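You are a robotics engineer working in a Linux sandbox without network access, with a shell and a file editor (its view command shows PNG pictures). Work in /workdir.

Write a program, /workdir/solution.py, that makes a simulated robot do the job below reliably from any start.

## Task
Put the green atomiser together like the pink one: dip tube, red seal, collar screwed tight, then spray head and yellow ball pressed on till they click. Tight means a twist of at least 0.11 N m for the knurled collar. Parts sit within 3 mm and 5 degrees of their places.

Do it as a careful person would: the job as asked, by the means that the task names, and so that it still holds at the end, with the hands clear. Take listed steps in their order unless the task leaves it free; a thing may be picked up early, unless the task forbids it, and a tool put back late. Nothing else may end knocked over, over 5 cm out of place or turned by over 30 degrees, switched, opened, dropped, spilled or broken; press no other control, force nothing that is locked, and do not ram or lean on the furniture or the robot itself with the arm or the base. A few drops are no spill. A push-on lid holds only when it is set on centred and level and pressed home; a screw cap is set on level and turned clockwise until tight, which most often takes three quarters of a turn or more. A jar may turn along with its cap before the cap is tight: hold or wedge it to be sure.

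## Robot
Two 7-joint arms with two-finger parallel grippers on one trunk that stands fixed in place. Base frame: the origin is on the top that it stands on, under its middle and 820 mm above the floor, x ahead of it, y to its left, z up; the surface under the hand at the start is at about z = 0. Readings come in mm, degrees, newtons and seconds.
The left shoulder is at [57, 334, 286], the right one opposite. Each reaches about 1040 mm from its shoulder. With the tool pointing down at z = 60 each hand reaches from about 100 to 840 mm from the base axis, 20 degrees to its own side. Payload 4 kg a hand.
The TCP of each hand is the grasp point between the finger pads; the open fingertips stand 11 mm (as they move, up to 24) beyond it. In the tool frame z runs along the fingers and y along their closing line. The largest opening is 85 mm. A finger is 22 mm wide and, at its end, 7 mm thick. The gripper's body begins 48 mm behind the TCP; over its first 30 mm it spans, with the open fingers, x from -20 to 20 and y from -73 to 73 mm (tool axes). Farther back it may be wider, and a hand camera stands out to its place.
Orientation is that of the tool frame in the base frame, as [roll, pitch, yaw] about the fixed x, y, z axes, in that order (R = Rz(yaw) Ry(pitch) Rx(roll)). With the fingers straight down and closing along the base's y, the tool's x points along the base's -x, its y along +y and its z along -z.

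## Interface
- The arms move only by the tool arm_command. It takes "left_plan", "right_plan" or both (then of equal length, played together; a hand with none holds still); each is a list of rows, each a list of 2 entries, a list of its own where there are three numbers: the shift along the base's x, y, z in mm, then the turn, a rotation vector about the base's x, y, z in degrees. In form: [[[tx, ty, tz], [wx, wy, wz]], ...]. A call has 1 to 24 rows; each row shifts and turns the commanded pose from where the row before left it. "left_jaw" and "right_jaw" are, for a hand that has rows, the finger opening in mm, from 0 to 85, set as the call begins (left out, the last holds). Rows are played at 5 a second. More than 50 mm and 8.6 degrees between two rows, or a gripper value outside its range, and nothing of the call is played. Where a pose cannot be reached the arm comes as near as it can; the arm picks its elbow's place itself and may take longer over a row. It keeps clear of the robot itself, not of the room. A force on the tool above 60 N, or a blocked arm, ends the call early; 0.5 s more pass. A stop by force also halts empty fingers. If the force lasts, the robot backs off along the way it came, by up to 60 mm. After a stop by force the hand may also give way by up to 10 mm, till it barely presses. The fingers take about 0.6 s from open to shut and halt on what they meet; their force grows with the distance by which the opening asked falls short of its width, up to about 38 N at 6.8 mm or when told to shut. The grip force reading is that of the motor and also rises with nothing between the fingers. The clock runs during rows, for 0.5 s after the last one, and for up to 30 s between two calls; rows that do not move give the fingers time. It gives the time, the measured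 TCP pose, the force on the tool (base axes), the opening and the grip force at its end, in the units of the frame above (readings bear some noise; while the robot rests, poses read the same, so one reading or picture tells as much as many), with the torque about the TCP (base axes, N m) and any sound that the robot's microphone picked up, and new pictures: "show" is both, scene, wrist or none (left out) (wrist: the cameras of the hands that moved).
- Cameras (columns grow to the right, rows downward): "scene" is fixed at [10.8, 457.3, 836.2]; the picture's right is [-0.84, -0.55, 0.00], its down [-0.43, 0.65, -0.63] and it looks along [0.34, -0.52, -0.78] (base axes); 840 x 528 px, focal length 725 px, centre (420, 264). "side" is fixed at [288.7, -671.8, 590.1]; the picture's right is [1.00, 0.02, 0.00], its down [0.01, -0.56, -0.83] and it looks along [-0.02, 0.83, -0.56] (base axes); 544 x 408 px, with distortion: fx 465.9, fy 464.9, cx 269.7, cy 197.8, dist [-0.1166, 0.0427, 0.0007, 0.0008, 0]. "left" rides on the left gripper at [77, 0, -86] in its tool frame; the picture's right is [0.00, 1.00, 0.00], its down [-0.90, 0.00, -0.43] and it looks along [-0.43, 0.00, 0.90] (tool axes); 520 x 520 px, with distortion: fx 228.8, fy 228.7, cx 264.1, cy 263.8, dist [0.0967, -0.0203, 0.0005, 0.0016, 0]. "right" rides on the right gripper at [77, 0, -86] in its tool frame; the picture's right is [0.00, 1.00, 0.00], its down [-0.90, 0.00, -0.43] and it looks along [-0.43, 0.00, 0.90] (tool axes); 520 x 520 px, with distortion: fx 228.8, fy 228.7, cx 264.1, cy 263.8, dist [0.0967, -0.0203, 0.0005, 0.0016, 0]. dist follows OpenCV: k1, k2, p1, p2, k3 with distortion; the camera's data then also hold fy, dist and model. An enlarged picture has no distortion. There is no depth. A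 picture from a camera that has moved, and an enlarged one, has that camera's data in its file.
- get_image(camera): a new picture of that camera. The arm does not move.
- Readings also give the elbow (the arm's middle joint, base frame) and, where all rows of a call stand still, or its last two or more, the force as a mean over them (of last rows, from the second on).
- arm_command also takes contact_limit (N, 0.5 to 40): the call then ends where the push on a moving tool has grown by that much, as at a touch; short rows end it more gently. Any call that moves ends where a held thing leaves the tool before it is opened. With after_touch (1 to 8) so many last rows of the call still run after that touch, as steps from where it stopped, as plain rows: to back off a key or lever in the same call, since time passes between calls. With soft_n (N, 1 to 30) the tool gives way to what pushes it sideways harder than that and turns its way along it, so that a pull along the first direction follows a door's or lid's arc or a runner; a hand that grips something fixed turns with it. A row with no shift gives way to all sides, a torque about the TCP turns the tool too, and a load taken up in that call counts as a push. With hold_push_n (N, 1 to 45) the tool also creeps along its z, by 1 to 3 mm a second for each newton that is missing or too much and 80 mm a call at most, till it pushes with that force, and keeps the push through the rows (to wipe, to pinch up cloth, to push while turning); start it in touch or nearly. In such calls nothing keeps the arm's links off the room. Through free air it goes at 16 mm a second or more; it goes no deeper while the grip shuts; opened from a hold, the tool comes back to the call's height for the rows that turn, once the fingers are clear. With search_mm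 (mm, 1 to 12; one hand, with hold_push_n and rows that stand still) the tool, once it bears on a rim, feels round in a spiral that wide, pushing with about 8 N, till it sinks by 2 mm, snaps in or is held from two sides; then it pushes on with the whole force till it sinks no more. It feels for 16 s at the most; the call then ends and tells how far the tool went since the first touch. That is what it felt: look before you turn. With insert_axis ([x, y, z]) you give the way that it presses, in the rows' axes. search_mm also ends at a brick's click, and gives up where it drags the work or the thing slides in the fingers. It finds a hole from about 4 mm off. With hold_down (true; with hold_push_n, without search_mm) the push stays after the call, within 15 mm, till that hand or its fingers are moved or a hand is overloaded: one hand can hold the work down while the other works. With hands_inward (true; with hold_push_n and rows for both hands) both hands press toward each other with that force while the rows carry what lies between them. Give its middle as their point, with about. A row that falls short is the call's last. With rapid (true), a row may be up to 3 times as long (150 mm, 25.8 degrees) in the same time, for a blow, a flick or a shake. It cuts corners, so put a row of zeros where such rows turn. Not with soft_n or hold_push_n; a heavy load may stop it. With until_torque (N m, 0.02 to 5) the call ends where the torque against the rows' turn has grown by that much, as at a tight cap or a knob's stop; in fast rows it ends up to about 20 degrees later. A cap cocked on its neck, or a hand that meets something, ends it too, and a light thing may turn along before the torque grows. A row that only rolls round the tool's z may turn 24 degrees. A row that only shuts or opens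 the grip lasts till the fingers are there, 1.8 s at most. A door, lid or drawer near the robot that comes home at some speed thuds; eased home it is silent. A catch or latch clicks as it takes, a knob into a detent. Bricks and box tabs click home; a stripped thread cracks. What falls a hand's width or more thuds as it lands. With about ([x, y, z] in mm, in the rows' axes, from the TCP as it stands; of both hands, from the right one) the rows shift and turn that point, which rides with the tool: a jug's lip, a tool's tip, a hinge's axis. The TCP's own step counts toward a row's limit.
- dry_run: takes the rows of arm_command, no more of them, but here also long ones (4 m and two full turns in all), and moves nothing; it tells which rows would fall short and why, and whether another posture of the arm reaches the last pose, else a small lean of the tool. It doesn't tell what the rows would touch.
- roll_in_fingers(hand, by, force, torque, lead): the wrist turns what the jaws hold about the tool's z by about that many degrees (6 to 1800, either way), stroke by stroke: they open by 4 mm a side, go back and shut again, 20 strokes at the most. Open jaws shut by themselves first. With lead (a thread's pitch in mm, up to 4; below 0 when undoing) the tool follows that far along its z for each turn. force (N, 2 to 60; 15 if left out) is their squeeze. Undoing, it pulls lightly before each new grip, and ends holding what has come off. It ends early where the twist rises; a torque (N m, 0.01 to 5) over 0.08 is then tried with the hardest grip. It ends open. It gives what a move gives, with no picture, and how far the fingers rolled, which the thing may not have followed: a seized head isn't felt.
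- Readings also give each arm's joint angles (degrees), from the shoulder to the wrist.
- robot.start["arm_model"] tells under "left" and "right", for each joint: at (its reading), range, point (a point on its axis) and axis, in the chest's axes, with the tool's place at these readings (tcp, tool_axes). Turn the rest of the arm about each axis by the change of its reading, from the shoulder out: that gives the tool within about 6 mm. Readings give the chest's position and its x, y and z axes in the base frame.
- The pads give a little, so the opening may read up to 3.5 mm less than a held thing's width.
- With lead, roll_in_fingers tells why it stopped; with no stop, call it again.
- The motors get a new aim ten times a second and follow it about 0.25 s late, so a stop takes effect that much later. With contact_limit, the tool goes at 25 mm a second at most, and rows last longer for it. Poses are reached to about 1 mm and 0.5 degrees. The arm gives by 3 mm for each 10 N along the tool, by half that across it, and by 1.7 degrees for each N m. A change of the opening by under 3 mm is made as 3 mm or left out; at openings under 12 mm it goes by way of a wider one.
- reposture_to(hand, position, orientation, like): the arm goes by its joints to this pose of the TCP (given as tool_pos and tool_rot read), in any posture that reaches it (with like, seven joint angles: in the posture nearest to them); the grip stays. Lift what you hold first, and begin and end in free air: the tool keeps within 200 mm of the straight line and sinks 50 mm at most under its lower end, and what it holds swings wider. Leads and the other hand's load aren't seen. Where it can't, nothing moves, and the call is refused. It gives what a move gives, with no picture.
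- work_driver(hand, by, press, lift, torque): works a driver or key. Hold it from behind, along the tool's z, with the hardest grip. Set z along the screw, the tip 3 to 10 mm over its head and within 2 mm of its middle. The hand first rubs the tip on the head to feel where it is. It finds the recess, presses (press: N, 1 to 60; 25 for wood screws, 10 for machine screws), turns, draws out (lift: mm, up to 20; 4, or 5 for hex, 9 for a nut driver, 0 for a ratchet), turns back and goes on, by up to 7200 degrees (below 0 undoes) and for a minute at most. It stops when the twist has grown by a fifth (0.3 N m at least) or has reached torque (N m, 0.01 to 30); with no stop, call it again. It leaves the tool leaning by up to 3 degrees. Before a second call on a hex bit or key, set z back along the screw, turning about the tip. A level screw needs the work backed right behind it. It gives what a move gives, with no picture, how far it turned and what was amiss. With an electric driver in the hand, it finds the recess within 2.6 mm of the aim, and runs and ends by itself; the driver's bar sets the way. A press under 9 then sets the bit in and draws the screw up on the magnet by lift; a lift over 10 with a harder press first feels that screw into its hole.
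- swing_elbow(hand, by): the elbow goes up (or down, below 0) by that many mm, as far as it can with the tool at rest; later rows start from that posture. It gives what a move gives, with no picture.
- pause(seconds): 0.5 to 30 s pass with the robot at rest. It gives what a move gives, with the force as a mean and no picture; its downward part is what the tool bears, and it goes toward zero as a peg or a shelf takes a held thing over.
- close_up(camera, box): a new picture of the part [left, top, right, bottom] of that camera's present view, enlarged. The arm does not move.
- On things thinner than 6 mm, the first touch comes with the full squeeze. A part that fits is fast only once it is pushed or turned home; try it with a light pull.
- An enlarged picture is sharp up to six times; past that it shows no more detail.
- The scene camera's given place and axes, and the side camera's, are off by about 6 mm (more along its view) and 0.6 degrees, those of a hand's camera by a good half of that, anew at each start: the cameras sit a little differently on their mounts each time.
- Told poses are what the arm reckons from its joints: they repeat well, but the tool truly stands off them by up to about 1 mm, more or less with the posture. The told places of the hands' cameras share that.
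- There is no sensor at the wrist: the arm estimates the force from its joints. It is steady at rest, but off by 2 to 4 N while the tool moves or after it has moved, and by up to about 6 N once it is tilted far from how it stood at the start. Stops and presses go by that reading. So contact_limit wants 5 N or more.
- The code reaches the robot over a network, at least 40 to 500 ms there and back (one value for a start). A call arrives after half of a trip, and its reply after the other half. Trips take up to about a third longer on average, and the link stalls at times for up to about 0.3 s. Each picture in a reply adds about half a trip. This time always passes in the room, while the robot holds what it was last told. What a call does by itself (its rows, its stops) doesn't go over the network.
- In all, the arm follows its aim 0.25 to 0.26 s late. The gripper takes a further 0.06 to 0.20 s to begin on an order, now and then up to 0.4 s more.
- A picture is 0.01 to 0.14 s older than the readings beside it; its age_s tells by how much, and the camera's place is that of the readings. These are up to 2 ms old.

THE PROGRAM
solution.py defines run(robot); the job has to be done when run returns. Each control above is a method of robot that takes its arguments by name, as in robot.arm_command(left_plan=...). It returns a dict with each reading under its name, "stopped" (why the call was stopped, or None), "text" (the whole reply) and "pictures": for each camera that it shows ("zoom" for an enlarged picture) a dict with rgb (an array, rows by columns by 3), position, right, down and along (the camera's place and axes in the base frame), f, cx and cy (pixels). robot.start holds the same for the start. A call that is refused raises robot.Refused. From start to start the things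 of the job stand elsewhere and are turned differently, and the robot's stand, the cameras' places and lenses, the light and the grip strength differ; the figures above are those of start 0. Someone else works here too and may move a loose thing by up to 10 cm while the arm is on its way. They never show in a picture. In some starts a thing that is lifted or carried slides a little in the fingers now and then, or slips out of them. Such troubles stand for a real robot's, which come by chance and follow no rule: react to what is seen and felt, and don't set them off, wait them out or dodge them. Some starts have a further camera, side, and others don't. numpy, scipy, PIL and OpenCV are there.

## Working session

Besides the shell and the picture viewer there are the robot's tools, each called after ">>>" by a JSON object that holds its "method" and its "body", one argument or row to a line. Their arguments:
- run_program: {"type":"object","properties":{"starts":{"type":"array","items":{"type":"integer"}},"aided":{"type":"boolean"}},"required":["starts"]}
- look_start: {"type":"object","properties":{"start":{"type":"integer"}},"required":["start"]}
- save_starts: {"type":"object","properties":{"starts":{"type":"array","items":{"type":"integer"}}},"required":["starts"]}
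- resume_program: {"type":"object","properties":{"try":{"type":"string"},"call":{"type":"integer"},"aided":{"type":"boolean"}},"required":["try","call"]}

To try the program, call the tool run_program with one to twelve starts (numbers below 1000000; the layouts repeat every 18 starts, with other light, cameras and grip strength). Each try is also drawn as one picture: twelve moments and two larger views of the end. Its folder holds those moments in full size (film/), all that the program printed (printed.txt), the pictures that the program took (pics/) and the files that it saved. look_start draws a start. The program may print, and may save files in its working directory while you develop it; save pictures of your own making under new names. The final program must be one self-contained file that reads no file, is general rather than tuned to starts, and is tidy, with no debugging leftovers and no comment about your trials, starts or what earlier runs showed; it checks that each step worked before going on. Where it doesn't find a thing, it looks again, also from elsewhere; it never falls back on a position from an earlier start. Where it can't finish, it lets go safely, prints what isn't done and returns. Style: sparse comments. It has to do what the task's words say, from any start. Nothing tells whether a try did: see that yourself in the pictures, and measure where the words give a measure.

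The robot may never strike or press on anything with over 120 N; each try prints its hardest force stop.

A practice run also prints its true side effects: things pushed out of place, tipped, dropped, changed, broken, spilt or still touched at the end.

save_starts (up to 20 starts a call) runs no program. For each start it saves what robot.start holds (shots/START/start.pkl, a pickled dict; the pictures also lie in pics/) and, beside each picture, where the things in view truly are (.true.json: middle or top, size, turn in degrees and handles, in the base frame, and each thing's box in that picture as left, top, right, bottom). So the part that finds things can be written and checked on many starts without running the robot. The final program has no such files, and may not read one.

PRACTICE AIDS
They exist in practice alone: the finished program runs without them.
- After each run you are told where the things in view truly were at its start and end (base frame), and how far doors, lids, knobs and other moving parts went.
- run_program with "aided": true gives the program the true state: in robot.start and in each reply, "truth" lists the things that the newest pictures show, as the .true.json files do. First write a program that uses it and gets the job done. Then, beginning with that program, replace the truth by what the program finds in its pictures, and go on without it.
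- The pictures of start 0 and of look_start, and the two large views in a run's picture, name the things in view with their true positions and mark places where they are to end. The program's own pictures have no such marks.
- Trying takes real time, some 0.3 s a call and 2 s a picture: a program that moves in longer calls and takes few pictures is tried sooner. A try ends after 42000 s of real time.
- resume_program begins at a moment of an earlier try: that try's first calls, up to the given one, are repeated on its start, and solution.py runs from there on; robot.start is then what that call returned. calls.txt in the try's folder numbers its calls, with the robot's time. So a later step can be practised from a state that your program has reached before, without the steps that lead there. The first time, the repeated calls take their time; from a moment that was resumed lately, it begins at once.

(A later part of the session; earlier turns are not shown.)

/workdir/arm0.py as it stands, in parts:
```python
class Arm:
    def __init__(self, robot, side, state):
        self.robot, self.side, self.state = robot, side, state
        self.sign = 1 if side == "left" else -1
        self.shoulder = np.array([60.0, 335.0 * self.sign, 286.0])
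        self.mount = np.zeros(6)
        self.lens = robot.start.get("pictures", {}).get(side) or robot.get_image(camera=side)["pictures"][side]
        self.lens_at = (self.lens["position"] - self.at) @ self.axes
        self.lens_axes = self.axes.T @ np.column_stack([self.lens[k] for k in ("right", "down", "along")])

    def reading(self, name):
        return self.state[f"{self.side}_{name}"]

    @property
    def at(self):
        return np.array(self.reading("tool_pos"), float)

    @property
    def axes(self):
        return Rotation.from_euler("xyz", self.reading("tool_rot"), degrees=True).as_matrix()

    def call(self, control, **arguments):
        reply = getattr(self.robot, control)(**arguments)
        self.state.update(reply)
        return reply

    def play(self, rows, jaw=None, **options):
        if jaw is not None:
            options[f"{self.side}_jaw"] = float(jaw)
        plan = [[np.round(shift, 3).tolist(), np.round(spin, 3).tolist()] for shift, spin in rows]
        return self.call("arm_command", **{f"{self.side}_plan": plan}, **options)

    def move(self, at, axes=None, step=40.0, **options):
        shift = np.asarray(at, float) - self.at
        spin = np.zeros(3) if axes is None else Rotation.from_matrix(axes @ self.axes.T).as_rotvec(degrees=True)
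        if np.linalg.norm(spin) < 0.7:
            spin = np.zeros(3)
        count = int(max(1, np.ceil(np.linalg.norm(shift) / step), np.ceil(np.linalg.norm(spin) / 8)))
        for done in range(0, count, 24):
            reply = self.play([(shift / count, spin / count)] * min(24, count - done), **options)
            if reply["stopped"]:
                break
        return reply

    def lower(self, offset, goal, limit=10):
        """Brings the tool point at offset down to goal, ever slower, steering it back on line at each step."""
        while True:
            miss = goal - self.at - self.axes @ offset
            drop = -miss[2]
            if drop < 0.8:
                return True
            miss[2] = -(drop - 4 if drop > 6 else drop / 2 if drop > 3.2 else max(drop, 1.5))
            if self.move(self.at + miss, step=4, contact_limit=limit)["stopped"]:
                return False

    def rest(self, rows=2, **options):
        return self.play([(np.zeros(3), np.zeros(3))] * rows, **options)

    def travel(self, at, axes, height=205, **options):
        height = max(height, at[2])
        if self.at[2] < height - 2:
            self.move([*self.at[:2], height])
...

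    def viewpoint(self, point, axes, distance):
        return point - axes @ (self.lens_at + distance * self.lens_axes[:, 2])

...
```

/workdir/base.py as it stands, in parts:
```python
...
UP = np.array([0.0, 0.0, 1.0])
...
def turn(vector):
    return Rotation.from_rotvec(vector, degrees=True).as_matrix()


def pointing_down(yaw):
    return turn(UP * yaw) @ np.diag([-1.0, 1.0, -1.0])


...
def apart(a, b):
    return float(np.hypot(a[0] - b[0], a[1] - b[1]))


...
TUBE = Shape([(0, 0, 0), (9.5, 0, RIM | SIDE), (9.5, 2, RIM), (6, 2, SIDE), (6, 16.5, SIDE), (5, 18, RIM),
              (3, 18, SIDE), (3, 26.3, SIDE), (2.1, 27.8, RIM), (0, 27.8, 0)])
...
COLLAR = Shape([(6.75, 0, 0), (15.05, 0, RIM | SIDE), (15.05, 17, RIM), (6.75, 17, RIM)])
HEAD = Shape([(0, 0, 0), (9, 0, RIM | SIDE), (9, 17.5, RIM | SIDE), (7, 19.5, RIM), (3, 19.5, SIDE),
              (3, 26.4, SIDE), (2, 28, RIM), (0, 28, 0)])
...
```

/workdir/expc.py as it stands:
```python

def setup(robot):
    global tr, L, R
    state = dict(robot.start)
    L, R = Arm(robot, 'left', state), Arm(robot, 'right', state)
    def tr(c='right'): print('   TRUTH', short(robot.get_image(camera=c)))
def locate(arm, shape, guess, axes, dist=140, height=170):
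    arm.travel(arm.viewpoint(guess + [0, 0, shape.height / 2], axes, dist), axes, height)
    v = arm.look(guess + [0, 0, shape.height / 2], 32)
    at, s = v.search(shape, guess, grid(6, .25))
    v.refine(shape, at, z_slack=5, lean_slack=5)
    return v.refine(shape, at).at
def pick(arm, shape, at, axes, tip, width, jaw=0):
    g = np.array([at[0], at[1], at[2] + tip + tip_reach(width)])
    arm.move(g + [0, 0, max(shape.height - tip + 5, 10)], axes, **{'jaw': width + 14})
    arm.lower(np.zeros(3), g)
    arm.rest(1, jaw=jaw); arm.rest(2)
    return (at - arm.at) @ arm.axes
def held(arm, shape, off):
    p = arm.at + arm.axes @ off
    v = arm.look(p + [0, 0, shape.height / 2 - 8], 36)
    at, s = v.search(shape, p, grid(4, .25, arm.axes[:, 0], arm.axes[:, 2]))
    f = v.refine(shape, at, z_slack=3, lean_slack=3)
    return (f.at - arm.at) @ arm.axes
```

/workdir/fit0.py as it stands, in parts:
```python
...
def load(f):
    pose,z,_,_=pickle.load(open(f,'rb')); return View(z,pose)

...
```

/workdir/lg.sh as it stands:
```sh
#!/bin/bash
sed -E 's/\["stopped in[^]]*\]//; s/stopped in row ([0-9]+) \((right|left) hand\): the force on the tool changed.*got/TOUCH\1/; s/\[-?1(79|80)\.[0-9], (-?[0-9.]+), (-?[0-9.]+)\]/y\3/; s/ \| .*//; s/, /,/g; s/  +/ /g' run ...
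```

View /workdir/start0/pics/000_scene.png

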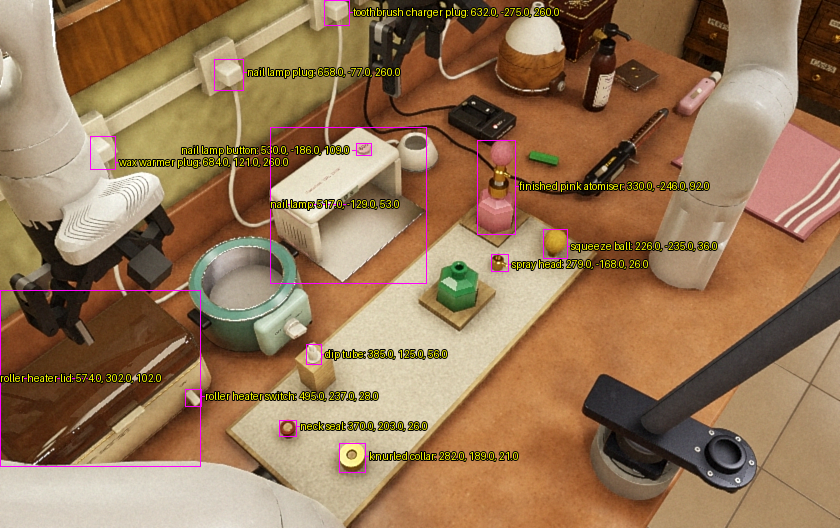

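```bash
cd /workdir && ./lg.sh 007 | cut -c1-190 | tail -95; ls runs/007_start8 runs/007_start8/pics | head -70; nproc
```

```text
68.7 r {'contact_limit': 10} [283.4,-51.6,114.3] y-150.0 F [0.9,-1.7,-0.3] Tz 0.07 gap 11.9 38.2 
69.4 r {'contact_limit': 10} [283.5,-51.5,114.3] y-150.0 F [0.7,-1.8,1.9] Tz 0.08 gap 11.9 38.9 
70.2 r {'contact_limit': 10} [283.6,-51.5,114.2] y-150.0 F [0.2,-1.7,6.4] Tz 0.07 gap 11.9 38.5 
70.9 r {'contact_limit': 10} [283.5,-51.5,114.1] y-150.0 F [1.2,-3.6,11.3] Tz 0.1 gap 11.9 39.1 
71.8 r {'contact_limit': 10} [283.4,-51.5,114.1] y-150.0 F [1.5,-2.6,12.8] Tz 0.05 gap 11.9 37.9 
72.5 r {'contact_limit': 10} [283.5,-51.5,114.1] y-149.9 F [0.8,-3.6,18.3] Tz 0.05 gap 11.9 38.4 
73.3 r {'contact_limit': 10} [283.5,-51.5,114.1] y-149.9 F [0.7,-2.5,20.2] Tz 0.06 gap 11.9 38.9 
74.1 r {'contact_limit': 10} [283.5,-51.5,114.1] y-149.9 F [-0.1,-3.2,24.7] Tz 0.06 gap 11.9 38.5 
74.8 r {'contact_limit': 10} [283.4,-51.5,114.0] y-149.8 F [0.3,-2.1,26.5] Tz 0.07 gap 11.9 39.0 
75.6 r {'contact_limit': 10} [283.3,-51.6,114.0] y-149.8 F [2.1,-1.8,28.0] Tz 0.11 gap 11.9 39.4 
76.4 r {'contact_limit': 10} [282.9,-51.9,113.3] y-149.8 F [1.4,-3.0,31.4] Tz 0.11 gap 11.9 39.2 
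78.1 r {'right_jaw': 26.0} [282.9,-52.0,113.1] y-149.8 F [0.5,-2.6,0.1] Tz 0.08 gap 26.5 0.0 
78.8 r [279.3,-56.2,139.6] y-149.8 F [0.5,0.1,1.3] Tz 0.05 gap 26.5 0.2 
79.6 r [297.2,-43.2,138.4] y-149.8 F [-0.3,-1.9,-0.8] Tz 0.03 gap 26.5 0.0 
 fit v12 TUBE [283.13 -51.44 85.82] tool [15.84 0.05 52.72] lean [-0.38 -0.11] sup 0.76
 fit v12 TUBE [283.05 -51.47 85.96] tool [15.93 0.06 52.58] lean [-0.01 0. ] sup 0.74
80.7 r [297.2,-42.7,170.2] y-149.8 F [-0.4,0.6,1.4] Tz -0.12 gap 26.5 0.0 
83.6 r [322.3,251.9,171.0] y-149.8 F [-0.1,-0.9,-0.6] Tz 0.05 gap 26.5 0.1 
85.5 r [320.2,252.1,64.7] y-149.8 F [-0.9,-1.5,0.4] Tz -0.06 gap 26.5 0.1 
 fit v13 SEAL [307.61 243.84 23.44] tool [14.75 -0.74 41.37] lean [-0.44 -0.18] sup 0.99
 fit v13 SEAL [307.41 243.71 23.89] tool [14.99 -0.74 40.91] lean [0. 0.] sup 0.99
87.1 r {'right_jaw': 34.0} [307.8,243.4,57.5] y-149.8 F [0.0,-0.4,0.3] Tz 0.03 gap 34.3 0.1 
88.1 r {'contact_limit': 10} [306.6,244.0,50.4] y-149.8 F [-1.0,-0.1,1.2] Tz 0.13 gap 34.3 0.0 
88.8 r {'contact_limit': 10} [308.0,243.1,48.3] y-149.8 F [-1.1,-0.8,1.6] Tz 0.04 gap 34.3 0.1 
89.6 r {'contact_limit': 10} [306.8,243.7,46.3] y-149.8 F [-0.1,-0.8,1.4] Tz 0.04 gap 34.3 0.1 
90.8 r {'right_jaw': 0.0} [307.3,244.5,47.7] y-149.8 F [-0.4,-0.9,3.1] Tz 0.0 gap 19.7 39.1 
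91.7 r [307.3,244.5,47.7] y-149.8 F [-0.2,-0.6,3.1] Tz 0.0 gap 19.7 38.9 
off [ 0.14 -0.69 23.81]
92.7 r [307.2,244.2,66.6] y-149.8 F [0.0,-0.4,-0.5] Tz -0.01 gap 19.7 38.8 
93.8 r [307.3,244.1,171.0] y-149.8 F [2.7,-1.3,-0.6] Tz -0.07 gap 19.7 39.0 
96.2 r [282.1,-51.1,169.6] y-149.8 F [1.7,-1.2,1.2] Tz -0.05 gap 19.7 38.9 
96.9 r [283.3,-51.3,142.9] y-149.8 F [0.3,-1.2,-0.7] Tz -0.07 gap 19.7 38.9 
 fit v14 SEAL [283.12 -51.48 119.2 ] tool [ 0.12 -0.03 23.7 ] lean [-1.54 1.43] sup 0.87
98.2 r {'contact_limit': 10} [283.5,-50.9,133.2] y-149.8 F [1.0,0.0,1.0] Tz -0.06 gap 19.7 38.8 
99.0 r {'contact_limit': 10} [283.4,-51.5,130.7] y-149.8 F [0.2,-0.3,0.4] Tz -0.01 gap 19.7 39.2 
99.8 r {'contact_limit': 10} [282.3,-50.9,129.5] y-149.8 F [-1.0,-0.9,0.3] Tz -0.01 gap 19.7 39.1 
100.5 r {'contact_limit': 10} [284.2,-51.2,128.0] y-149.8 F [-0.1,-0.7,1.1] Tz -0.01 gap 19.7 38.4 
101.3 r {'contact_limit': 10} [282.6,-51.5,125.6] y-149.8 F [0.7,-1.6,1.1] Tz -0.01 gap 19.7 38.8 
102.0 r {'contact_limit': 10} [282.7,-51.4,125.6] y-149.8 F [0.1,-2.6,5.6] Tz -0.03 gap 19.7 39.0 
102.8 r {'contact_limit': 10} [283.4,-51.1,125.3] y-149.8 F [-2.0,-2.7,9.9] Tz -0.07 gap 19.7 38.4 
103.5 r {'contact_limit': 10} [283.4,-51.0,125.3] y-149.8 F [-1.3,-4.0,12.2] Tz -0.07 gap 19.7 38.8 
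104.3 r {'contact_limit': 10} [283.8,-50.7,124.2] y-149.8 F [-1.8,-2.2,14.3] Tz -0.02 gap 19.7 38.7 
105.5 r {'contact_limit': 10} [284.3,-50.3,115.8] y-149.8 F [-0.4,-0.7,18.0] Tz 0.14 gap 19.7 39.3 
106.2 r {'contact_limit': 10} [284.1,-50.4,113.2] y-149.8 F [0.5,0.7,17.3] Tz 0.19 gap 19.7 38.6 
107.0 r {'contact_limit': 10} [284.0,-50.9,111.6] y-149.8 F [1.4,2.2,17.3] Tz 0.2 gap 19.7 38.2 
107.8 r {'contact_limit': 10} [283.8,-51.0,111.5] y-149.9 F [3.1,2.1,19.5] Tz 0.23 gap 19.7 39.3 
108.5 r {'contact_limit': 10} [283.7,-51.2,111.5] y-149.9 F [2.7,1.9,23.7] Tz 0.21 gap 19.7 38.7 
109.3 r {'contact_limit': 10} [283.5,-51.2,111.4] y-149.9 F [3.7,-0.1,28.6] Tz 0.2 gap 19.7 38.7 
110.0 r {'contact_limit': 10} [283.1,-51.3,111.6] y-149.9 F [3.4,1.0,29.6] Tz 0.17 gap 19.7 38.4 
110.8 r {'contact_limit': 10} [283.0,-51.3,111.1] y-149.9 F [3.8,0.0,33.5] Tz 0.2 gap 19.7 38.5 
111.6 r {'contact_limit': 10} [283.0,-51.3,110.9] y-149.9 F [3.4,0.8,37.0] Tz 0.13 gap 19.7 38.8 
112.3 r {'contact_limit': 10} [282.9,-51.4,110.7] y-149.9 F [3.1,0.2,39.9] Tz 0.1 gap 19.7 39.2 
113.1 r {'contact_limit': 10} [282.8,-51.5,110.5] y-149.9 F [2.9,1.0,42.8] Tz 0.15 gap 19.7 38.9 
113.8 r {'contact_limit': 10} [282.7,-51.5,110.4] y-149.9 F [2.7,0.6,45.5] Tz 0.14 gap 19.7 39.1 
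115.0 r [282.7,-51.5,110.4] y-149.9 F [2.4,0.5,45.4] Tz 0.17 gap 19.7 38.6 
 fit v15 SEAL [282.81 -51.05 87.2 ] tool [ 0.28 0.13 23.2 ] lean [-0.29 -0.01] sup 0.67
 TRUTH p tube [282,-52,72] y-87 t0; k seal [282,-51,90] y-85 t0; collar [222,217,21] y-89 t0; y head [273,-137,26] y-89 t0; e ball [230,-212,36] y-89 t0; bottle [282,-52,49] y-89 t0
117.0 r {'right_jaw': 32.0} [282.6,-51.6,110.4] y-149.9 F [-0.5,-1.1,-2.1] Tz 0.14 gap 32.3 0.1 
117.8 r [276.2,-59.2,129.3] y-149.9 F [1.4,0.8,0.8] Tz -0.12 gap 32.3 0.0 
 TRUTH p tube [282,-53,72] y-85 t0; k seal [282,-52,90] y-83 t0; collar [222,217,21] y-89 t0; y head [273,-137,26] y-89 t0; e ball [230,-212,36] y-89 t0; bottle [282,-52,49] y-89 t0
118.6 r [297.8,-42.3,129.4] y-149.9 F [0.7,-0.3,-0.2] Tz 0.0 gap 32.3 0.1 
119.4 r [297.6,-42.6,129.5] y-149.9 F [0.4,-0.4,0.0] Tz 0.0 gap 32.3 0.0 
 fit v16 SEAL [283.09 -51.96 87.32] tool [17.18 -0.82 42.21] lean [-0.23 -0.25] sup 0.68
 fit v16 SEAL [282.86 -52.11 87.9 ] tool [17.45 -0.84 41.63] lean [-0. -0.] sup 0.68
120.4 r [297.1,-43.3,139.7] y-149.9 F [0.7,-1.4,0.3] Tz -0.04 gap 32.3 0.0 
121.2 r [297.2,-43.1,139.7] y-149.9 F [0.7,-1.3,0.4] Tz -0.03 gap 32.3 0.0 
 fit v17 TUBE [282.74 -52.27 86.07] tool [17.02 -0.68 53.66] lean [-0.35 -0.1 ] sup 0.56
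 fit v17 TUBE [282.71 -52.26 86. ] tool [17.04 -0.66 53.73] lean [-0. 0.] sup 0.57
122.2 r [297.9,-43.0,169.8] y-149.8 F [-0.1,-1.4,-0.3] Tz -0.08 gap 32.3 0.0 
124.9 r [236.2,226.0,169.8] y-149.9 F [-0.9,-0.9,-0.4] Tz 0.03 gap 32.3 0.1 
126.8 r [236.4,225.3,59.7] y-149.9 F [0.7,-2.2,1.0] Tz 0.13 gap 32.3 0.0 
 fit v18 COLLAR [223.22 217.6 11.28] tool [15.18 -0.05 48.44] lean [-0.43 -0.21] sup 0.91
 fit v18 COLLAR [222.93 217.43 11.72] tool [15.52 -0.06 48. ] lean [-0.01 -0. ] sup 0.86
128.3 r {'right_jaw': 44.0} [222.6,218.4,57.5] y-149.9 F [0.3,-0.1,-0.6] Tz -0.01 gap 44.5 0.1 
129.7 r {'contact_limit': 10} [223.2,217.7,42.2] y-149.9 F [-0.4,0.1,-0.9] Tz 0.25 gap 44.5 0.1 
130.4 r {'contact_limit': 10} [222.8,216.8,40.2] y-149.9 F [-0.5,-0.9,-1.0] Tz 0.2 gap 44.5 0.0 
131.2 r {'contact_limit': 10} [222.9,217.7,38.7] y-149.9 F [0.7,-1.1,-1.3] Tz 0.08 gap 44.5 0.1 
132.8 r {'right_jaw': 0.0} [222.8,217.6,38.7] y-149.9 F [0.7,-0.7,-1.1] Tz 0.08 gap 29.9 38.0 
133.8 r [222.9,217.6,38.7] y-149.9 F [0.8,-0.7,-1.1] Tz 0.1 gap 29.9 38.5 
off [ 0.06 -0.17 26.98]
135.0 r [222.8,217.6,63.9] y-149.9 F [0.0,-0.7,-0.3] Tz -0.02 gap 29.9 38.7 
136.1 r [222.8,217.6,169.9] y-149.9 F [0.2,-0.1,-0.2] Tz -0.05 gap 29.9 38.8 
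138.1 r [282.9,-52.9,169.4] y-149.9 F [3.0,-1.5,-1.1] Tz 0.0 gap 29.9 39.0 
138.8 r [283.3,-51.2,147.8] y-149.9 F [0.1,1.2,0.9] Tz 0.06 gap 29.9 38.9 
 fit v19 COLLAR [283.6 -51.51 120.64] tool [-0.2 -0.37 27.16] lean [-0.47 -0.27] sup 0.89
141.0 r {'contact_limit': 10} [282.5,-51.3,121.1] y-149.9 F [0.0,-1.6,0.0] Tz 0.12 gap 29.9 38.6 
141.8 r {'contact_limit': 10} [282.8,-52.5,119.4] y-149.9 F [-0.3,-0.7,-0.2] Tz 0.12 gap 29.9 38.8 
142.5 r {'contact_limit': 10} [283.3,-51.2,117.3] y-149.9 F [0.0,0.0,1.3] Tz 0.05 gap 29.9 38.8 
143.3 r {'contact_limit': 10} [281.8,-51.7,115.1] y-149.9 F [0.1,0.5,1.2] Tz 0.0 gap 29.9 38.6 
144.0 r {'contact_limit': 10} [283.4,-51.8,111.3] y-149.9 F [-0.8,0.5,-0.6] Tz 0.14 gap 29.9 38.3 
145.3 r {'contact_limit': 10} [283.1,-51.9,110.5] y-149.9 F [-1.2,-0.4,0.6] Tz 0.06 gap 29.9 38.5 stopped in row 2 (right hand): 
146.4 r [283.2,-51.9,110.5] y-149.9 F [-1.3,-0.5,0.8] Tz 0.08 gap 29.9 38.8 
 fit v20 COLLAR [283.22 -51.94 83.12] tool [-0.09 0.01 27.38] lean [-0.27 -0.31] sup 0.83
 TRUTH p tube [283,-53,72] y-85 t0; k seal [282,-53,90] y-83 t0; collar [282,-52,92] y-89 t0; y head [273,-137,26] y-89 t0; e ball [230,-212,36] y-89 t0; bottle [282,-52,49] y-89 t0
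STATE {'mR': [0.237549413291114,-4.198826966048809,-1.0818319980234734,-0.19749219423976014,-0.34940250908272197,-0.05783636116647385],'mL': [3.3381080441005526,-0.2770568031928981,0.1349455
runs/007_start8:
calls.txt
film
film.png
fit001.jpg
fit002.jpg
fit003.jpg
fit004.jpg
fit005.jpg
fit006.jpg
fit007.jpg
fit008.jpg
fit009.jpg
fit010.jpg
fit011.jpg
fit012.jpg
fit013.jpg
fit014.jpg
fit015.jpg
fit016.jpg
fit017.jpg
fit018.jpg
fit019.jpg
fit020.jpg
pics
printed.txt
solution.py
view001.pkl
view002.pkl
view003.pkl
view004.pkl
view005.pkl
view006.pkl
view007.pkl
view008.pkl
view009.pkl
view010.pkl
view011.pkl
view012.pkl
view013.pkl
view014.pkl
view015.pkl
view016.pkl
view017.pkl
view018.pkl
view019.pkl
view020.pkl

runs/007_start8/pics:
000_left.json
000_left.png
000_right.json
000_right.png
000_scene.json
000_scene.png
000_side.json
000_side.png
004_zoom.json
004_zoom.png
006_zoom.json
006_zoom.png
009_zoom.json
009_zoom.png
011_zoom.json
011_zoom.png
015_zoom.json
015_zoom.png
021_zoom.json
021_zoom.png
024_zoom.json
2
```

```bash
cd /workdir && grep -h "stopped in" runs/007*/printed.txt runs/005*/printed.txt | head -3 | cut -c1-700; cat runs/008*/printed.txt | cut -c1-900 | head -40; cat runs/010*/printed.txt | cut -c1-400 | head -30; cat shots/0/pics/000_scene.true.json | head -c 3000
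```

```text
145.3 r  {'contact_limit': 10} [283.1, -51.9, 110.5] [-179.9, -0.1, -149.9] F [-1.2, -0.4, 0.6] Tz 0.06 gap 29.9 38.5 stopped in row 2 (right hand):  
48.3 r  {'contact_limit': 6} [284.0, -52.1, 114.5] [179.7, 0.1, -150.0] F [-0.3, -1.1, -1.5] Tz -0.08 gap 11.9 39.1 stopped in row 6 (right hand): the force on the tool changed by as much as was asked; the commanded pose now lies on the row's line, as far along as the tool got ["stopped in row 6 (right hand): the force on the tool changed by as much as was asked; the commanded pose now lies on the row's line, as far along as the tool got"]
81.6 r  {'contact_limit': 6} [283.2, -51.5, 125.0] [-179.7, -0.3, -150.0] F [1.1, 0.3, 1.7] Tz 0.08 gap 19.7 38.6 stopped in row 5 (right hand): the force on the tool changed by as much as was asked; the commanded pose now lies on the row's line, as far along as the tool got ["stopped in row 5 (right hand): the force on the tool changed by as much as was asked; the commanded pose now lies on the row's line, as far along as the tool got"]
down2 [0.2,0.3,-0.2] [0.4,0.4,-0.6] [0.4,0.4,-0.4] [0.4,0.3,-0.6] [0.4,-0.1,-0.3] [0.3,0.1,-0.5] [0.6,-0.1,-0.5] [0.3,-0.1,-0.8] [0.3,0.0,0.2] [0.4,0.2,-0.2] [0.5,0.0,-0.4] [0.4,0.3,-0.5] [0.5,0.3,-0.5] [0.1,0.1,-0.5] mean [ 0.37  0.15 -0.41] sd [0.12 0.18 0.23]
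up5 [0.1,0.2,-0.5] [0.2,-0.1,-0.5] [0.1,-0.1,0.2] [0.2,0.1,-0.3] [0.5,-0.1,-0.5] [0.4,-0.5,-0.7] [0.6,-0.3,0.0] [0.5,-0.7,-0.4] [0.9,0.1,-0.2] [0.7,0.1,-0.1] mean [ 0.42 -0.13 -0.3 ] sd [0.26 0.28 0.26]
down1.2 [0.7,-0.1,0.0] [0.7,-0.1,-0.1] [0.6,0.0,0.1] [0.9,0.1,-0.7] [0.6,0.1,-0.7] [0.7,0.0,-0.6] [0.6,-0.2,-0.4] [0.5,-0.1,-0.1] [0.7,-0.2,-0.4] [0.6,-0.2,-0.1] [0.8,0.0,0.2] [0.7,-0.1,-0.0] [0.6,-0.1,-0.2] [0.6,-0.1,-0.1] mean [ 0.66 -0.07 -0.22] sd [0.1  0.1  0.28]
down0.4 [0.5,-0.1,-0.8] [0.6,-0.1,-0.3] [0.6,-0.1,0.1] [0.5,-0.1,-0.7] [0.6,0.0,-0.1] [0.6,-0.1,0.2] [0.6,0.0,-0.6] [0.6,0.1,-0.1] [0.5,-0.1,-0.8] [0.5,0.0,-0.3] [0.5,0.0,0.1] [0.6,0.0,-0.6] mean [ 0.56 -0.04 -0.33] sd [0.05 0.06 0.35]
bounce [0.6,0.2,-0.4] [0.6,0.3,-0.8] [0.4,0.3,-0.7] [0.4,0.4,-0.5] [0.5,0.5,-0.1] [0.5,0.5,-0.1] [0.3,0.5,-0.2] [0.3,0.4,-0.7] [1.0,-0.2,-0.2] [0.8,0.0,-0.4] mean [ 0.54  0.29 -0.41] sd [0.21 0.22 0.25]
push rows [0.2,0.4,-0.2] [0.3,0.7,-0.4] [0.2,-0.4,-0.7] [0.0,0.0,-0.2] [0.1,0.2,-0.6] [-0.1,0.2,0.1] [-0.1,0.1,-0.0] [-0.1,0.2,-0.1] [0.6,0.0,-0.6] [0.4,0.2,-0.7] mean [ 0.15  0.16 -0.34] sd [0.22 0.27 0.28]
side [0.1,0.2,-0.5] [0.9,-0.3,-0.5] [0.4,-0.2,-0.6] [0.1,-0.2,-0.6] [-0.2,-0.2,-0.6] [0.6,-0.6,-0.5] [0.1,-0.5,-0.6] [0.3,0.3,-0.8] mean [ 0.29 -0.19 -0.59] sd [0.32 0.29 0.09]
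creep [0.2,0.3,-6.5] [0.3,-0.1,-10.1] [-0.8,0.3,-8.9] [0.2,0.7,-9.7] [-0.5,0.0,-10.4] [0.2,0.4,-9.9] [-0.5,-0.6,-10.0] [0.4,0.6,-11.1] [0.1,0.3,-10.5] [0.0,-0.1,-9.1] mean [-0.04  0.18 -9.62] sd [0.39 0.37 1.21]
t: 79.6
left_tool_pos: [410.3, 207.5, 358.7]
left_tool_rot: [-180.0, 0.0, 180.0]
left_force: [0.1, -0.3, 0.3]
left_mean force: [0.07, -0.31, 0.2]
left_ft_torque: [0.04, 0.0, -0.01]
left_finger_gap: 85.3
left_grip_force: 0.0
left_joint angles: [-5.0, 9.9, -29.1, 87.5, 4.8, 83.9, 155.7]
left_elbow: [128.0, 342.0, 701.0]
right_tool_pos: [284.5, -54.2, 171.3]
right_tool_rot: [179.9, -0.1, -149.9]
right_force: [-0.7, -1.8, -0.3]
right_mean force: [-0.05, -0.8, -0.16]
right_ft_torque: [0.31, 0.01, 0.11]
right_finger_gap: 85.3
right_grip_force: 0.0
right_joint angles: [29.3, 19.0, -27.0, 114.1, 11.1, 49.4, 147.8]
right_elbow: [180.0, -270.0, 684.8]
right joints allow a turn about the tool's z of: [360.0, -90.0]
chest position: [0.1, 0.0, 285.7]
chest axes: [[1.0, 0.0, 0.0], [0.0, 1.0, 0.0], [0.0, 0.0, 1.0]]
149.2 r  {'hold_push_n': 6} [283.2, -52.0, 110.7] [-179.9, -0.1, -149.9] F [-1.7, -1.3, 5.1] Tz 0.06 gap 29.9 38.7  
152.8 r  {'hold_push_n': 6} [282.9, -52.3, 110.0] [180.0, -0.2, 90.0] F [-1.2, -1.7, 6.8] Tz -0.01 gap 29.9 38.9  
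   TRUTH p tube [283, -53, 72] y-86 t0; collar [282, -52, 92] y151 t0; y head [273, -137, 26] y-89 t0; e ball [230, -212, 36] y-89 t0; bottle [282, -52, 49] y-89 t0
154.3 r  {'right_jaw': 40.0} [282.9, -52.3, 109.9] [180.0, -0.2, 90.0] F [-0.5, -0.5, 1.7] Tz 0.0 gap 40.1 0.1  
156.1 r   [282.6, -51.8, 108.0] [-179.7, -0.1, -179.5] F [1.9, -0.4, 1.1] Tz -0.01 gap 40.1 0.0  
191.8 r roll_in_fingers {'by': 500, 'force': 20, 'torque': 0.2, 'lead': 2} [283.1, -51.9, 105.6] [179.9, 0.6, 39.8] F [-0.7, -0.3, 0.1] Tz 0.04 gap 44.9 0.1  ['fingers rolled: 500.0', 'strokes: 4']
   TRUTH p tube [282, -52, 72] y-88 t0; collar [282, -52, 89] y10 t0; y head [273, -137, 26] y-89 t0; e ball [230, -212, 36] y-89 t0; bottle [282, -52, 49] y-92 t0
['stopped', 'text', 't', 'chest position', 'chest axes', 'fingers rolled', 'strokes', 'truth', 'pictures']
   fit v1 COLLAR [282.94 -52.45  79.79] tool [-0.21  0.28 25.81] lean [0.08 0.25] sup 0.86
236.3 r roll_in_fingers {'by': 500, 'force': 20, 'torque': 0.2, 'lead': 2} [283.4, -52.2, 104.0] [-180.0, 0.5, -24.7] F [1.1, -0.7, 0.8] Tz -0.03 gap 45.2 0.1 the twist at the wrist rose to the torque asked for ['fingers rolled: 471.0', 'strokes: 5', 'stopped: the twist at the wrist rose to the torque asked for']
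   TRUTH p tube [281, -52, 72] y-89 t0; k seal [281, -52, 90] y-86 t0; collar [282, -52, 86] y-101 t0; y head [273, -137, 26] y-89 t0; e ball [230, -212, 36] y-89 t0; bottle [282, -52, 49] y-92 t0
['stopped', 'text', 't', 'chest position', 'chest axes', 'fingers rolled', 'strokes', 'truth', 'pictures']
   fit v2 COLLAR [282.67 -52.35  77.25] tool [-0.36  0.44 26.76] lean [ 0.08 -0.1 ] sup 0.86
247.9 r roll_in_fingers {'by': 500, 'force': 20, 'torque': 0.2, 'lead': 2} [283.4, -52.4, 104.0] [-180.0, 0.5, -31.7] F [0.4, -0.9, 0.4] Tz -0.04 gap 44.5 0.0 the twist at the wrist rose to the torque asked for ['fingers rolled: 2.0', 'strokes: 2', 'stopped: the twist at the wrist rose to the torque asked for']
   TRUTH p tube [282, -53, 72] y-87 t0; k seal [281, -52, 90] y-85 t0; collar [282, -52, 86] y-105 t0; y head [273, -137, 26] y-89 t0; e ball [230, -212, 36] y-89 t0; bottle [282, -52, 49] y-90 t0
['stopped', 'text', 't', 'chest position', 'chest axes', 'fingers rolled', 'strokes', 'truth', 'pictures']
   fit v3 COLLAR [282.94 -52.65  77.1 ] tool [-0.02  0.45 26.9 ] lean [ 0.11 -0.04] sup 0.86
259.6 r roll_in_fingers {'by': 500, 'force': 20, 'torque': 0.2, 'lead': 2} [283.7, -52.5, 103.8] [-179.9, 0.4, -40.2] F [0.1, -1.7, -0.8] Tz -0.03 gap 43.5 0.0 the twist at the wrist rose to the torque asked for ['fingers rolled: 2.0', 'strokes: 2', 'stopped: the twist at the wrist rose to the torque asked for']
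   TRUTH p tube [282, -52, 72] y-87 t0; k seal [281, -52, 90] y-85 t0; collar [282, -52, 86] y-107 t0; y head [273, -137, 26] y-89 t0; e ball [230, -212, 36] y-89 t0; bottle [282, -52, 49] y-90 t0
['stopped', 'text', 't', 'chest position', 'chest axes', 'fingers rolled', 'strokes', 'truth', 'pictures']
   fit v4 COLLAR [282.73 -51.99  77.17] tool [-0.88  0.28 26.64] lean [ 0.14 -0.17] sup 0.85
{"time_s": 0.0, "things": [{"name": "dip tube", "centre": [385.0, 125.0, 56.0], "size": [19.0, 19.0, 84.0], "yaw": -98.0, "tilt": 0, "foot_top_z": [14.0, 98.0], "box": [306, 344, 321, 364]}, {"name": "neck seal", "centre": [370.0, 203.0, 26.0], "size": [20.0, 20.0, 4.0], "yaw": -98.0, "tilt": 0, "foot_top_z": [24.0, 28.0], "box": [279, 420, 296, 436]}, {"name": "knurled collar", "centre": [282.0, 189.0, 21.0], "size": [30.0, 30.0, 17.0], "yaw": -98.0, "tilt": 0, "foot_top_z": [12.0, 29.0], "box": [339, 443, 365, 472]}, {"name": "spray head", "centre": [279.0, -168.0, 26.0], "size": [18.0, 26.0, 28.0], "yaw": -98.0, "tilt": 0, "foot_top_z": [12.0, 40.0], "box": [491, 254, 508, 271]}, {"name": "squeeze ball", "centre": [226.0, -235.0, 36.0], "size": [31.0, 32.0, 48.0], "yaw": -98.0, "tilt": 0, "foot_top_z": [12.0, 60.0], "box": [543, 229, 567, 258]}, {"name": "roller heater lid", "centre": [574.0, 302.0, 102.0], "handles": [[506.0, 311.0, 74.0]], "moves": "turns", "axis": [0.13, 0.99, 0.0], "pivot": [634.0, 294.0, 71.0], "now": -0.0, "shut_open": [0.0, 95.0], "box": [0, 290, 200, 466]}, {"name": "nail lamp button", "centre": [530.0, -186.0, 109.0], "handles": [[530.0, -186.0, 112.0]], "moves": "slides", "axis": [0.0, 0.0, -1.0], "now": -0.0, "shut_open": [0.0, 3.0], "box": [356, 143, 371, 155]}, {"name": "toothbrush charger plug", "centre": [632.0, -275.0, 260.0], "size": [26.0, 22.0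, 28.0], "yaw": -98.0, "tilt": 90, "foot_top_z": [249.0, 271.0], "box": [324, 0, 349, 25]}, {"name": "nail lamp plug", "centre": [658.0, -77.0, 260.0], "size": [26.0, 22.0, 28.0], "yaw": -98.0, "tilt": 90, "foot_top_z": [249.0, 271.0], "box": [214, 59, 243, 90]}, {"name": "roller heater plug", "centre": [714.0, 349.0, 260.0], "size": [26.0, 22.0, 28.0], "yaw": -98.0, "tilt": 90, "foot_top_z": [249.0, 271.0]}, {"name": "wax warmer plug", "centre": [684.0, 121.0, 260.0], "size": [26.0, 22.0, 28.0], "yaw": -98.0, "tilt": 90, "foot_top_z": [249.0, 271.0], "box": [90, 136, 115, 169]}, {"name": "ring box", "centre": [562.0, -287.0, 497.0], "size": [100.0, 72.0, 33.0], "yaw": -96.0, "tilt": 0, "foot_top_z": [480.0, 513.0]}, {"name": "roller heater switch", "centre": [495.0, 237.0, 28.0], "handles": [[489.0, 238.0, 26.0]], "moves": "turns", "axis": [0.13, 0.99, 0.0], "pivot": [505.0, 236.0, 33.0], "now": -0.0, "shut_open": [0.0, 50.0], "box": [185, 389, 201, 406]}, {"name": "hair dryer switch", "centre": [410.0, 372.0, 48.0], "handles": [[408.0, 372.0, 53.0]], "moves": "turns", "axis": [0.13, 0.99, 0.0], "pivot": [414.0, 372.0, 37.0], "now": -0.0, "shut_open": [0.0, 50.0]}, {"name": "finished pink atomiser", "centre": [330.0, -246.0, 92.0], "size": [52.0, 60.0, 160.0], "yaw": -98.0, "tilt": 0, "foot_top_z": [12.0, 172.0], "box": [477, 140, 515, 234]}, {"name": "nail lamp", "centre": [517.0, -129.0, 53.0], "size": [190.0, 140.0, 105.0], "yaw": -98.0, "tilt": 0, "foot_top_z": [0.0, 105.0], "box": [270, 127, 426, 283]}]}
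```

```bash
cd /workdir && python3 - <<'E'
import cv2,numpy as np
ims=[]
for s in (0,3,5,8,11,14):
    for c in ('left','right'):
        ims.append(cv2.imread(f'shots/{s}/pics/000_{c}.png'))
im=np.vstack([np.hstack(ims[i:i+4]) for i in range(0,12,4)])
cv2.imwrite('v/a.png',cv2.resize(im,None,fx=.8,fy=.8,interpolation=cv2.INTER_AREA))
E
```

```text
(no output)
```

View /workdir/v/a.png

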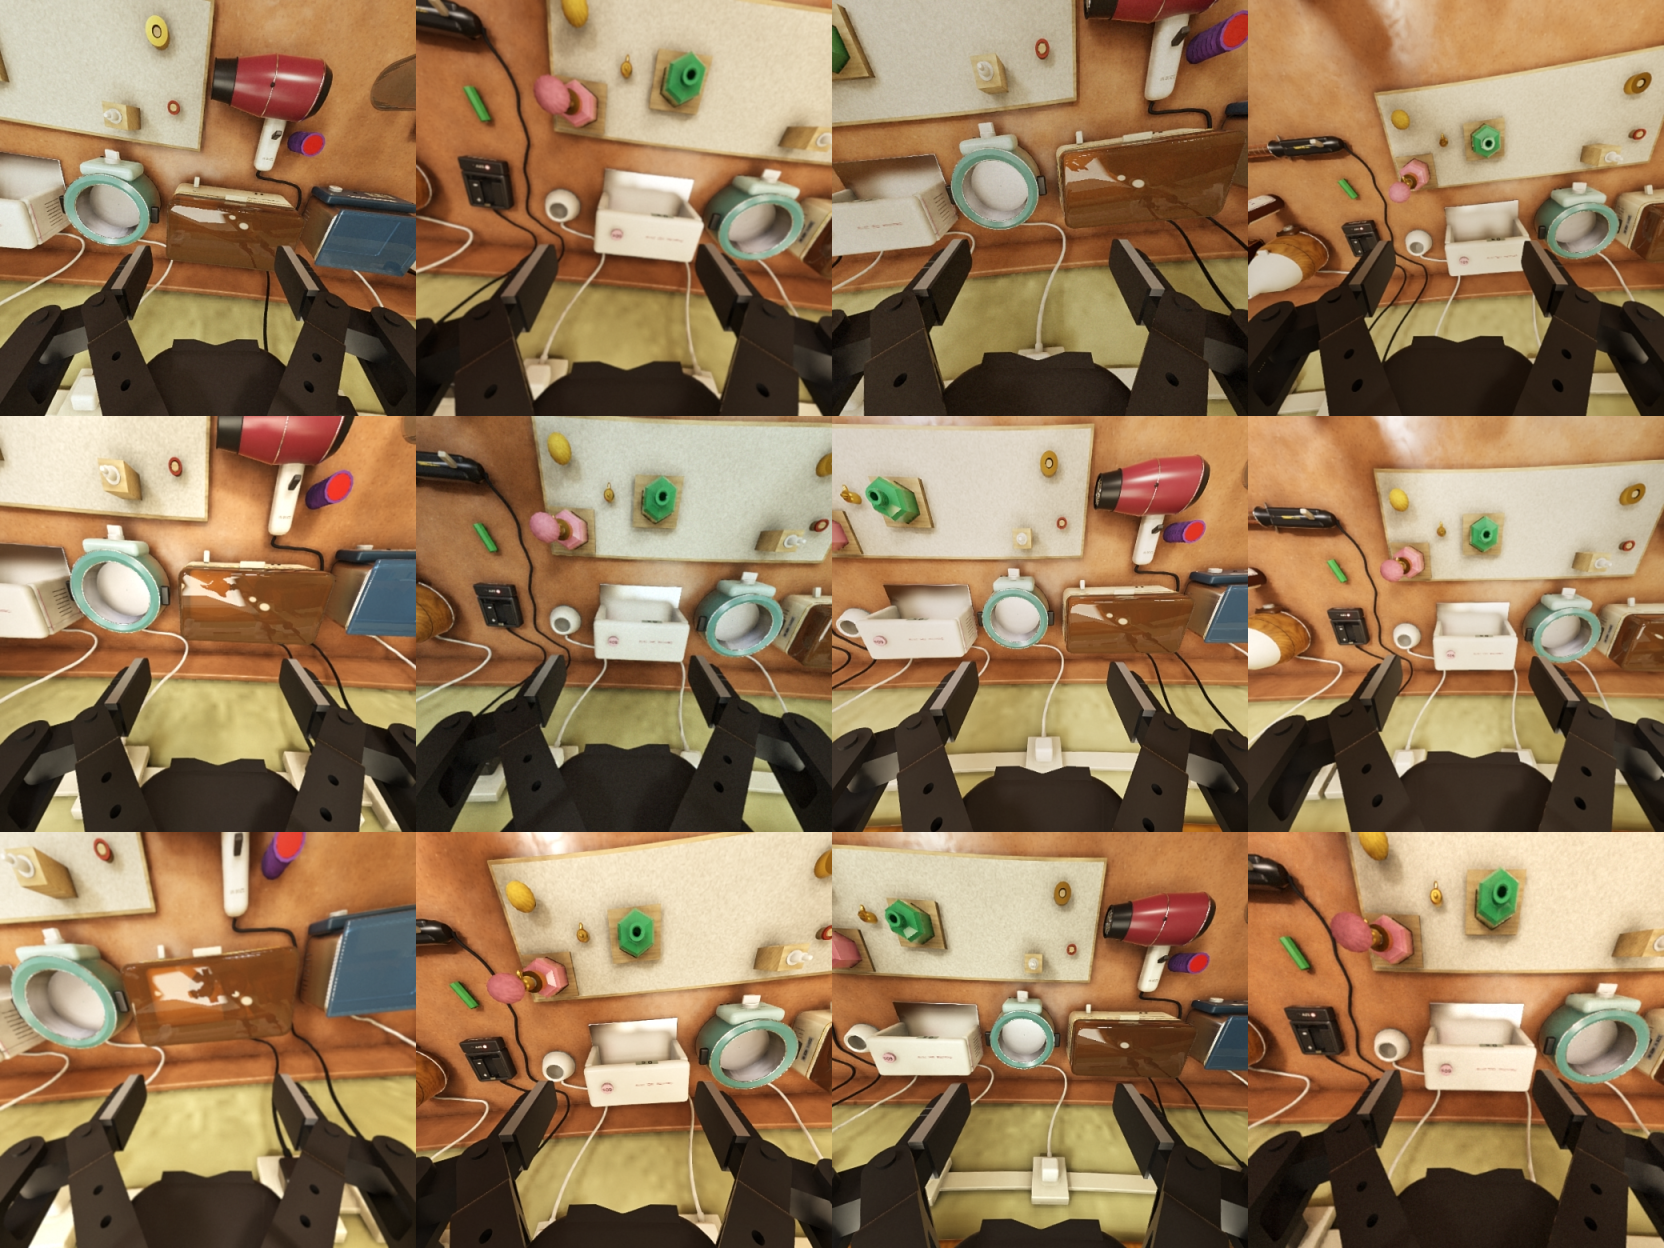

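```bash
cd /workdir && tail -22 runs/010*/calls.txt | cut -c1-200; python3 - <<'E'
s=open('arm0.py').read()
a=s.index('    def call(self'); b=s.index('    def viewpoint')
new='''    def call(self, control, **arguments):
        reply = getattr(self.robot, control)(**arguments)
        self.state.update(reply)
        return reply

    def resync(self):
        self.aim, self.aim_axes = self.at, self.axes

    def play(self, rows, jaw=None, **options):
        """Plays (shift, spin) rows and keeps track of the commanded pose, which the readings only scatter around."""
        if jaw is not None:
            options[f"{self.side}_jaw"] = float(jaw)
        plan = [[np.round(shift, 3).tolist(), np.round(spin, 3).tolist()] for shift, spin in rows]
        reply = self.call("arm_command", **{f"{self.side}_plan": plan}, **options)
        for shift, spin in rows:
            self.aim, self.aim_axes = self.aim + shift, turn(spin) @ self.aim_axes
        if reply["stopped"] or "hold_push_n" in options:
            self.aim[2] = self.at[2] - (self.push / STIFFNESS if "hold_push_n" in options else 0)
        if apart(self.aim, self.at) > 2.5 or abs(self.aim[2] - self.at[2] + self.push / STIFFNESS) > 6:
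            self.aim = self.at - UP * self.push / STIFFNESS
        if np.linalg.norm(spin_between(self.aim_axes, self.axes)) > 2.5:
            self.aim_axes = self.axes
        return reply

    def move(self, at, axes=None, step=40.0, **options):
        shift = np.asarray(at, float) - self.aim
        spin = STILL if axes is None else spin_between(self.aim_axes, axes)
        count = int(max(1, np.ceil(np.linalg.norm(shift) / step), np.ceil(np.linalg.norm(spin) / 8)))
        for done in range(0, count, 24):
            reply = self.play([(shift / count, spin / count)] * min(24, count - done), **options)
            if reply["stopped"]:
                break
        return reply

    def rise(self, by, step=20.0, **options):
        return self.move(self.aim + UP * by, step=step, **options)

    def rest(self, rows=2, **options):
        return self.play([(STILL, STILL)] * rows, **options)

    def align(self, offset, goal, within=0.3):
        """Hops until the tool point at offset stands over goal; plain small shifts would be swallowed."""
        for gain in (0.8, 0.6, 0.5, 0.4, 0.4, 0.4, 0.4, 0.4):
            miss = (goal - self.at - self.axes @ offset) * [1, 1, 0]
            if np.linalg.norm(miss) < within:
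                break
            self.play([(gain * miss + 4 * UP, STILL), (-4 * UP, STILL)])

    def travel(self, at, axes, height=205, **options):
        height = max(height, at[2])
        if self.aim[2] < height - 2:
            self.move([*self.aim[:2], height])
        self.move([at[0], at[1], height], axes, **options)
        if at[2] < height:
            self.move(at, axes)

'''
s=s[:a]+new+s[b:]
s=s.replace('''        self.mount = np.zeros(6)
''','''        self.mount = np.zeros(6)
        self.resync()
''').replace('''    def call(self''','''    @property
    def push(self):
        return float(self.reading("force")[2])

    @property
    def gap(self):
        return float(self.reading("finger_gap"))

    def call(self''',1)
s='''

STIFFNESS = 3.3
STILL = np.zeros(3)


def spin_between(first, second):
    return Rotation.from_matrix(second @ first.T).as_rotvec(degrees=True)
'''+s
open('arm1.py','w').write(s)
E
cat > exp4.py <<'E'

def run(robot):
    robot.start.update(robot.pause(seconds=0.5))
    setup(robot)
    R.mount = np.array([0.2375,-4.1988,-1.0818,-0.1975,-0.3494,-0.0578]); L.mount = np.array([3.338,-0.277,0.135,-0.061,-0.290,-0.133])
    neckL = np.array([282.40,-52.28,86])
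    R.rise(120)
    R.move([350, -520, 320], pointing_down(0))
    A = pointing_down(0)
    L.move([350, 200, 300], A)
    top = locate(L, TUBE, neckL, A, height=200)
    locate(L, COLLAR, neckL - [0, 0, 8.8], A, height=130)
    print(L.state['left_joint angles'])
    at = locate(L, HEAD, np.array([277., -137, 12]), A, height=200)
    o = robot.get_image(camera='scene'); o = robot.get_image(camera='left')
E
cat base.py arm1.py dev.py expc.py exp4.py > solution.py
```

```text
133 146.5 s close_up
134 146.7 s get_image
135 147.8 s pause
136 147.9 s get_image
137 148.0 s get_image
138 149.2 s arm_command
139 152.8 s arm_command
140 152.9 s get_image
141 154.3 s arm_command
142 156.1 s arm_command
143 191.8 s roll_in_fingers
144 191.9 s get_image
145 192.0 s close_up
146 236.3 s roll_in_fingers
147 236.3 s get_image
148 236.4 s close_up
149 247.9 s roll_in_fingers
150 248.0 s get_image
151 248.1 s close_up
152 259.6 s roll_in_fingers
153 259.6 s get_image
154 259.8 s close_up
```

```bash
cd /workdir && python3 - <<'E'
import pickle
s=pickle.load(open('shots/8/start.pkl','rb'))
print(s.keys())
m=s['arm_model']
for h in ('left','right'):
    print(h, m[h].keys() if isinstance(m[h],dict) else type(m[h]))
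    for j in m[h]['joints']: print(j)
print(s['text'][:1500])
E
```

```text
dict_keys(['stopped', 'text', 't', 'left_tool_pos', 'left_tool_rot', 'left_force', 'left_ft_torque', 'left_finger_gap', 'left_grip_force', 'left_joint angles', 'left_elbow', 'right_tool_pos', 'right_tool_rot', 'right_force', 'right_ft_torque', 'right_finger_gap', 'right_grip_force', 'right_joint angles', 'right_elbow', 'chest position', 'chest axes', 'pictures', 'arm_model'])
left dict_keys(['at', 'range', 'point', 'axis', 'slides', 'tcp', 'tool_axes'])Traceback (most recent call last):
  File "<stdin>", line 7, in <module>
KeyError: 'joints'
```

```bash
cd /workdir && python3 - <<'E'
import pickle
s=pickle.load(open('shots/8/start.pkl','rb'))
m=s['arm_model']
for h in ('left','right'):
    for k,v in m[h].items(): print(h,k,v)
print(s['text'][:1500])
E
```

```text
left at [-4.99, 9.86, -29.15, 87.45, 4.8, 83.95, 155.71]
left range [[-175.0, 175.0], [-126.0, 126.0], [-175.0, 175.0], [2.0, 145.0], [-175.0, 175.0], [-117.0, 117.0], [-175.0, 175.0]]
left point [[60.0, 330.0, -128.3], [59.5, 335.4, 0.0], [94.9, 344.8, 207.3], [128.2, 342.2, 415.1], [314.5, 251.0, 393.6], [410.4, 207.5, 382.4], [410.3, 207.4, 215.0]]
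left axis [[0.0, 0.0, -1.0], [-0.087, 0.9962, 0.0], [0.1706, 0.0149, 0.9852], [0.402, 0.9118, -0.0834], [0.9063, -0.4093, -0.1056], [0.4115, 0.9114, -0.0002], [-0.0004, -0.0001, -1.0]]
left slides [False, False, False, False, False, False, False]
left tcp [410.3, 207.4, 72.9]
left tool_axes [[-1.0, 0.0002, 0.0004], [0.0002, 1.0, -0.0001], [-0.0004, -0.0001, -1.0]]
right at [22.5, 10.47, -18.39, 84.24, 3.33, 85.78, 139.16]
right range [[-175.0, 175.0], [-126.0, 126.0], [-175.0, 175.0], [2.0, 145.0], [-175.0, 175.0], [-117.0, 117.0], [-175.0, 175.0]]
right point [[60.0, -330.0, -128.3], [62.1, -335.0, 0.0], [99.8, -326.2, 206.9], [131.0, -306.8, 414.2], [284.1, -166.0, 399.3], [363.9, -96.8, 391.6], [364.0, -96.6, 224.2]]
right axis [[0.0, 0.0, 1.0], [-0.3827, 0.9239, 0.0], [-0.1679, -0.0696, -0.9833], [-0.6497, 0.758, 0.0573], [-0.7545, -0.6522, 0.0729], [-0.654, 0.7565, -0.0006], [-0.001, 0.0, 1.0]]
right slides [False, False, False, False, False, False, False]
right tcp [364.1, -96.6, 82.1]
right tool_axes [[-1.0, -0.0001, -0.001], [-0.0001, 1.0, 0.0], [0.001, 0.0, -1.0]]
t: 0.0
left_tool_pos: [410.3, 207.5, 358.7]
left_tool_rot: [-180.0, 0.0, 180.0]
left_force: [0.0, 0.0, 0.0]
left_ft_torque: [0.0, 0.0, 0.0]
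left_finger_gap: 85.3
left_grip_force: 0.0
left_joint angles: [-5.0, 9.9, -29.1, 87.5, 4.8, 84.0, 155.7]
left_elbow: [128.0, 342.0, 701.0]
right_tool_pos: [364.2, -96.5, 367.7]
right_tool_rot: [-180.0, 0.1, -180.0]
right_force: [0.0, 0.0, 0.0]
right_ft_torque: [0.0, 0.0, 0.0]
right_finger_gap: 85.3
right_grip_force: 0.1
right_joint angles: [22.5, 10.5, -18.4, 84.2, 3.3, 85.8, 139.2]
right_elbow: [130.8, -307.0, 700.1]
chest position: [0.1, 0.0, 285.7]
chest axes: [[1.0, 0.0, 0.0], [0.0, 1.0, 0.0], [0.0, 0.0, 1.0]]
```

```bash
cd /workdir && python3 - <<'E'
s=open('arm1.py').read()
s=s.replace('''    def align(self''','''    def unwind(self, yaw):
        """Rolls the hand to this yaw the way round that its last joint allows."""
        bearing = np.degrees(np.arctan2(*(self.at - self.shoulder)[1::-1]))
        rough = bearing - self.sign * (self.reading("joint angles")[6] - 176)
        now = rough + (self.reading("tool_rot")[2] - rough) % 360 - 180
        count = int(abs(yaw - now) // 20 + 1)
        self.play([(STILL, UP * (yaw - now) / count)] * count)

    def align(self''')
open('arm1.py','w').write(s)
s=open('exp4.py').read()
s=s.replace("    R.move([350, -520","    R.unwind(0)\n    R.move([350, -520")
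open('exp4.py','w').write(s)
E
cat base.py arm1.py dev.py expc.py exp4.py > solution.py
```

```text
(no output)
```

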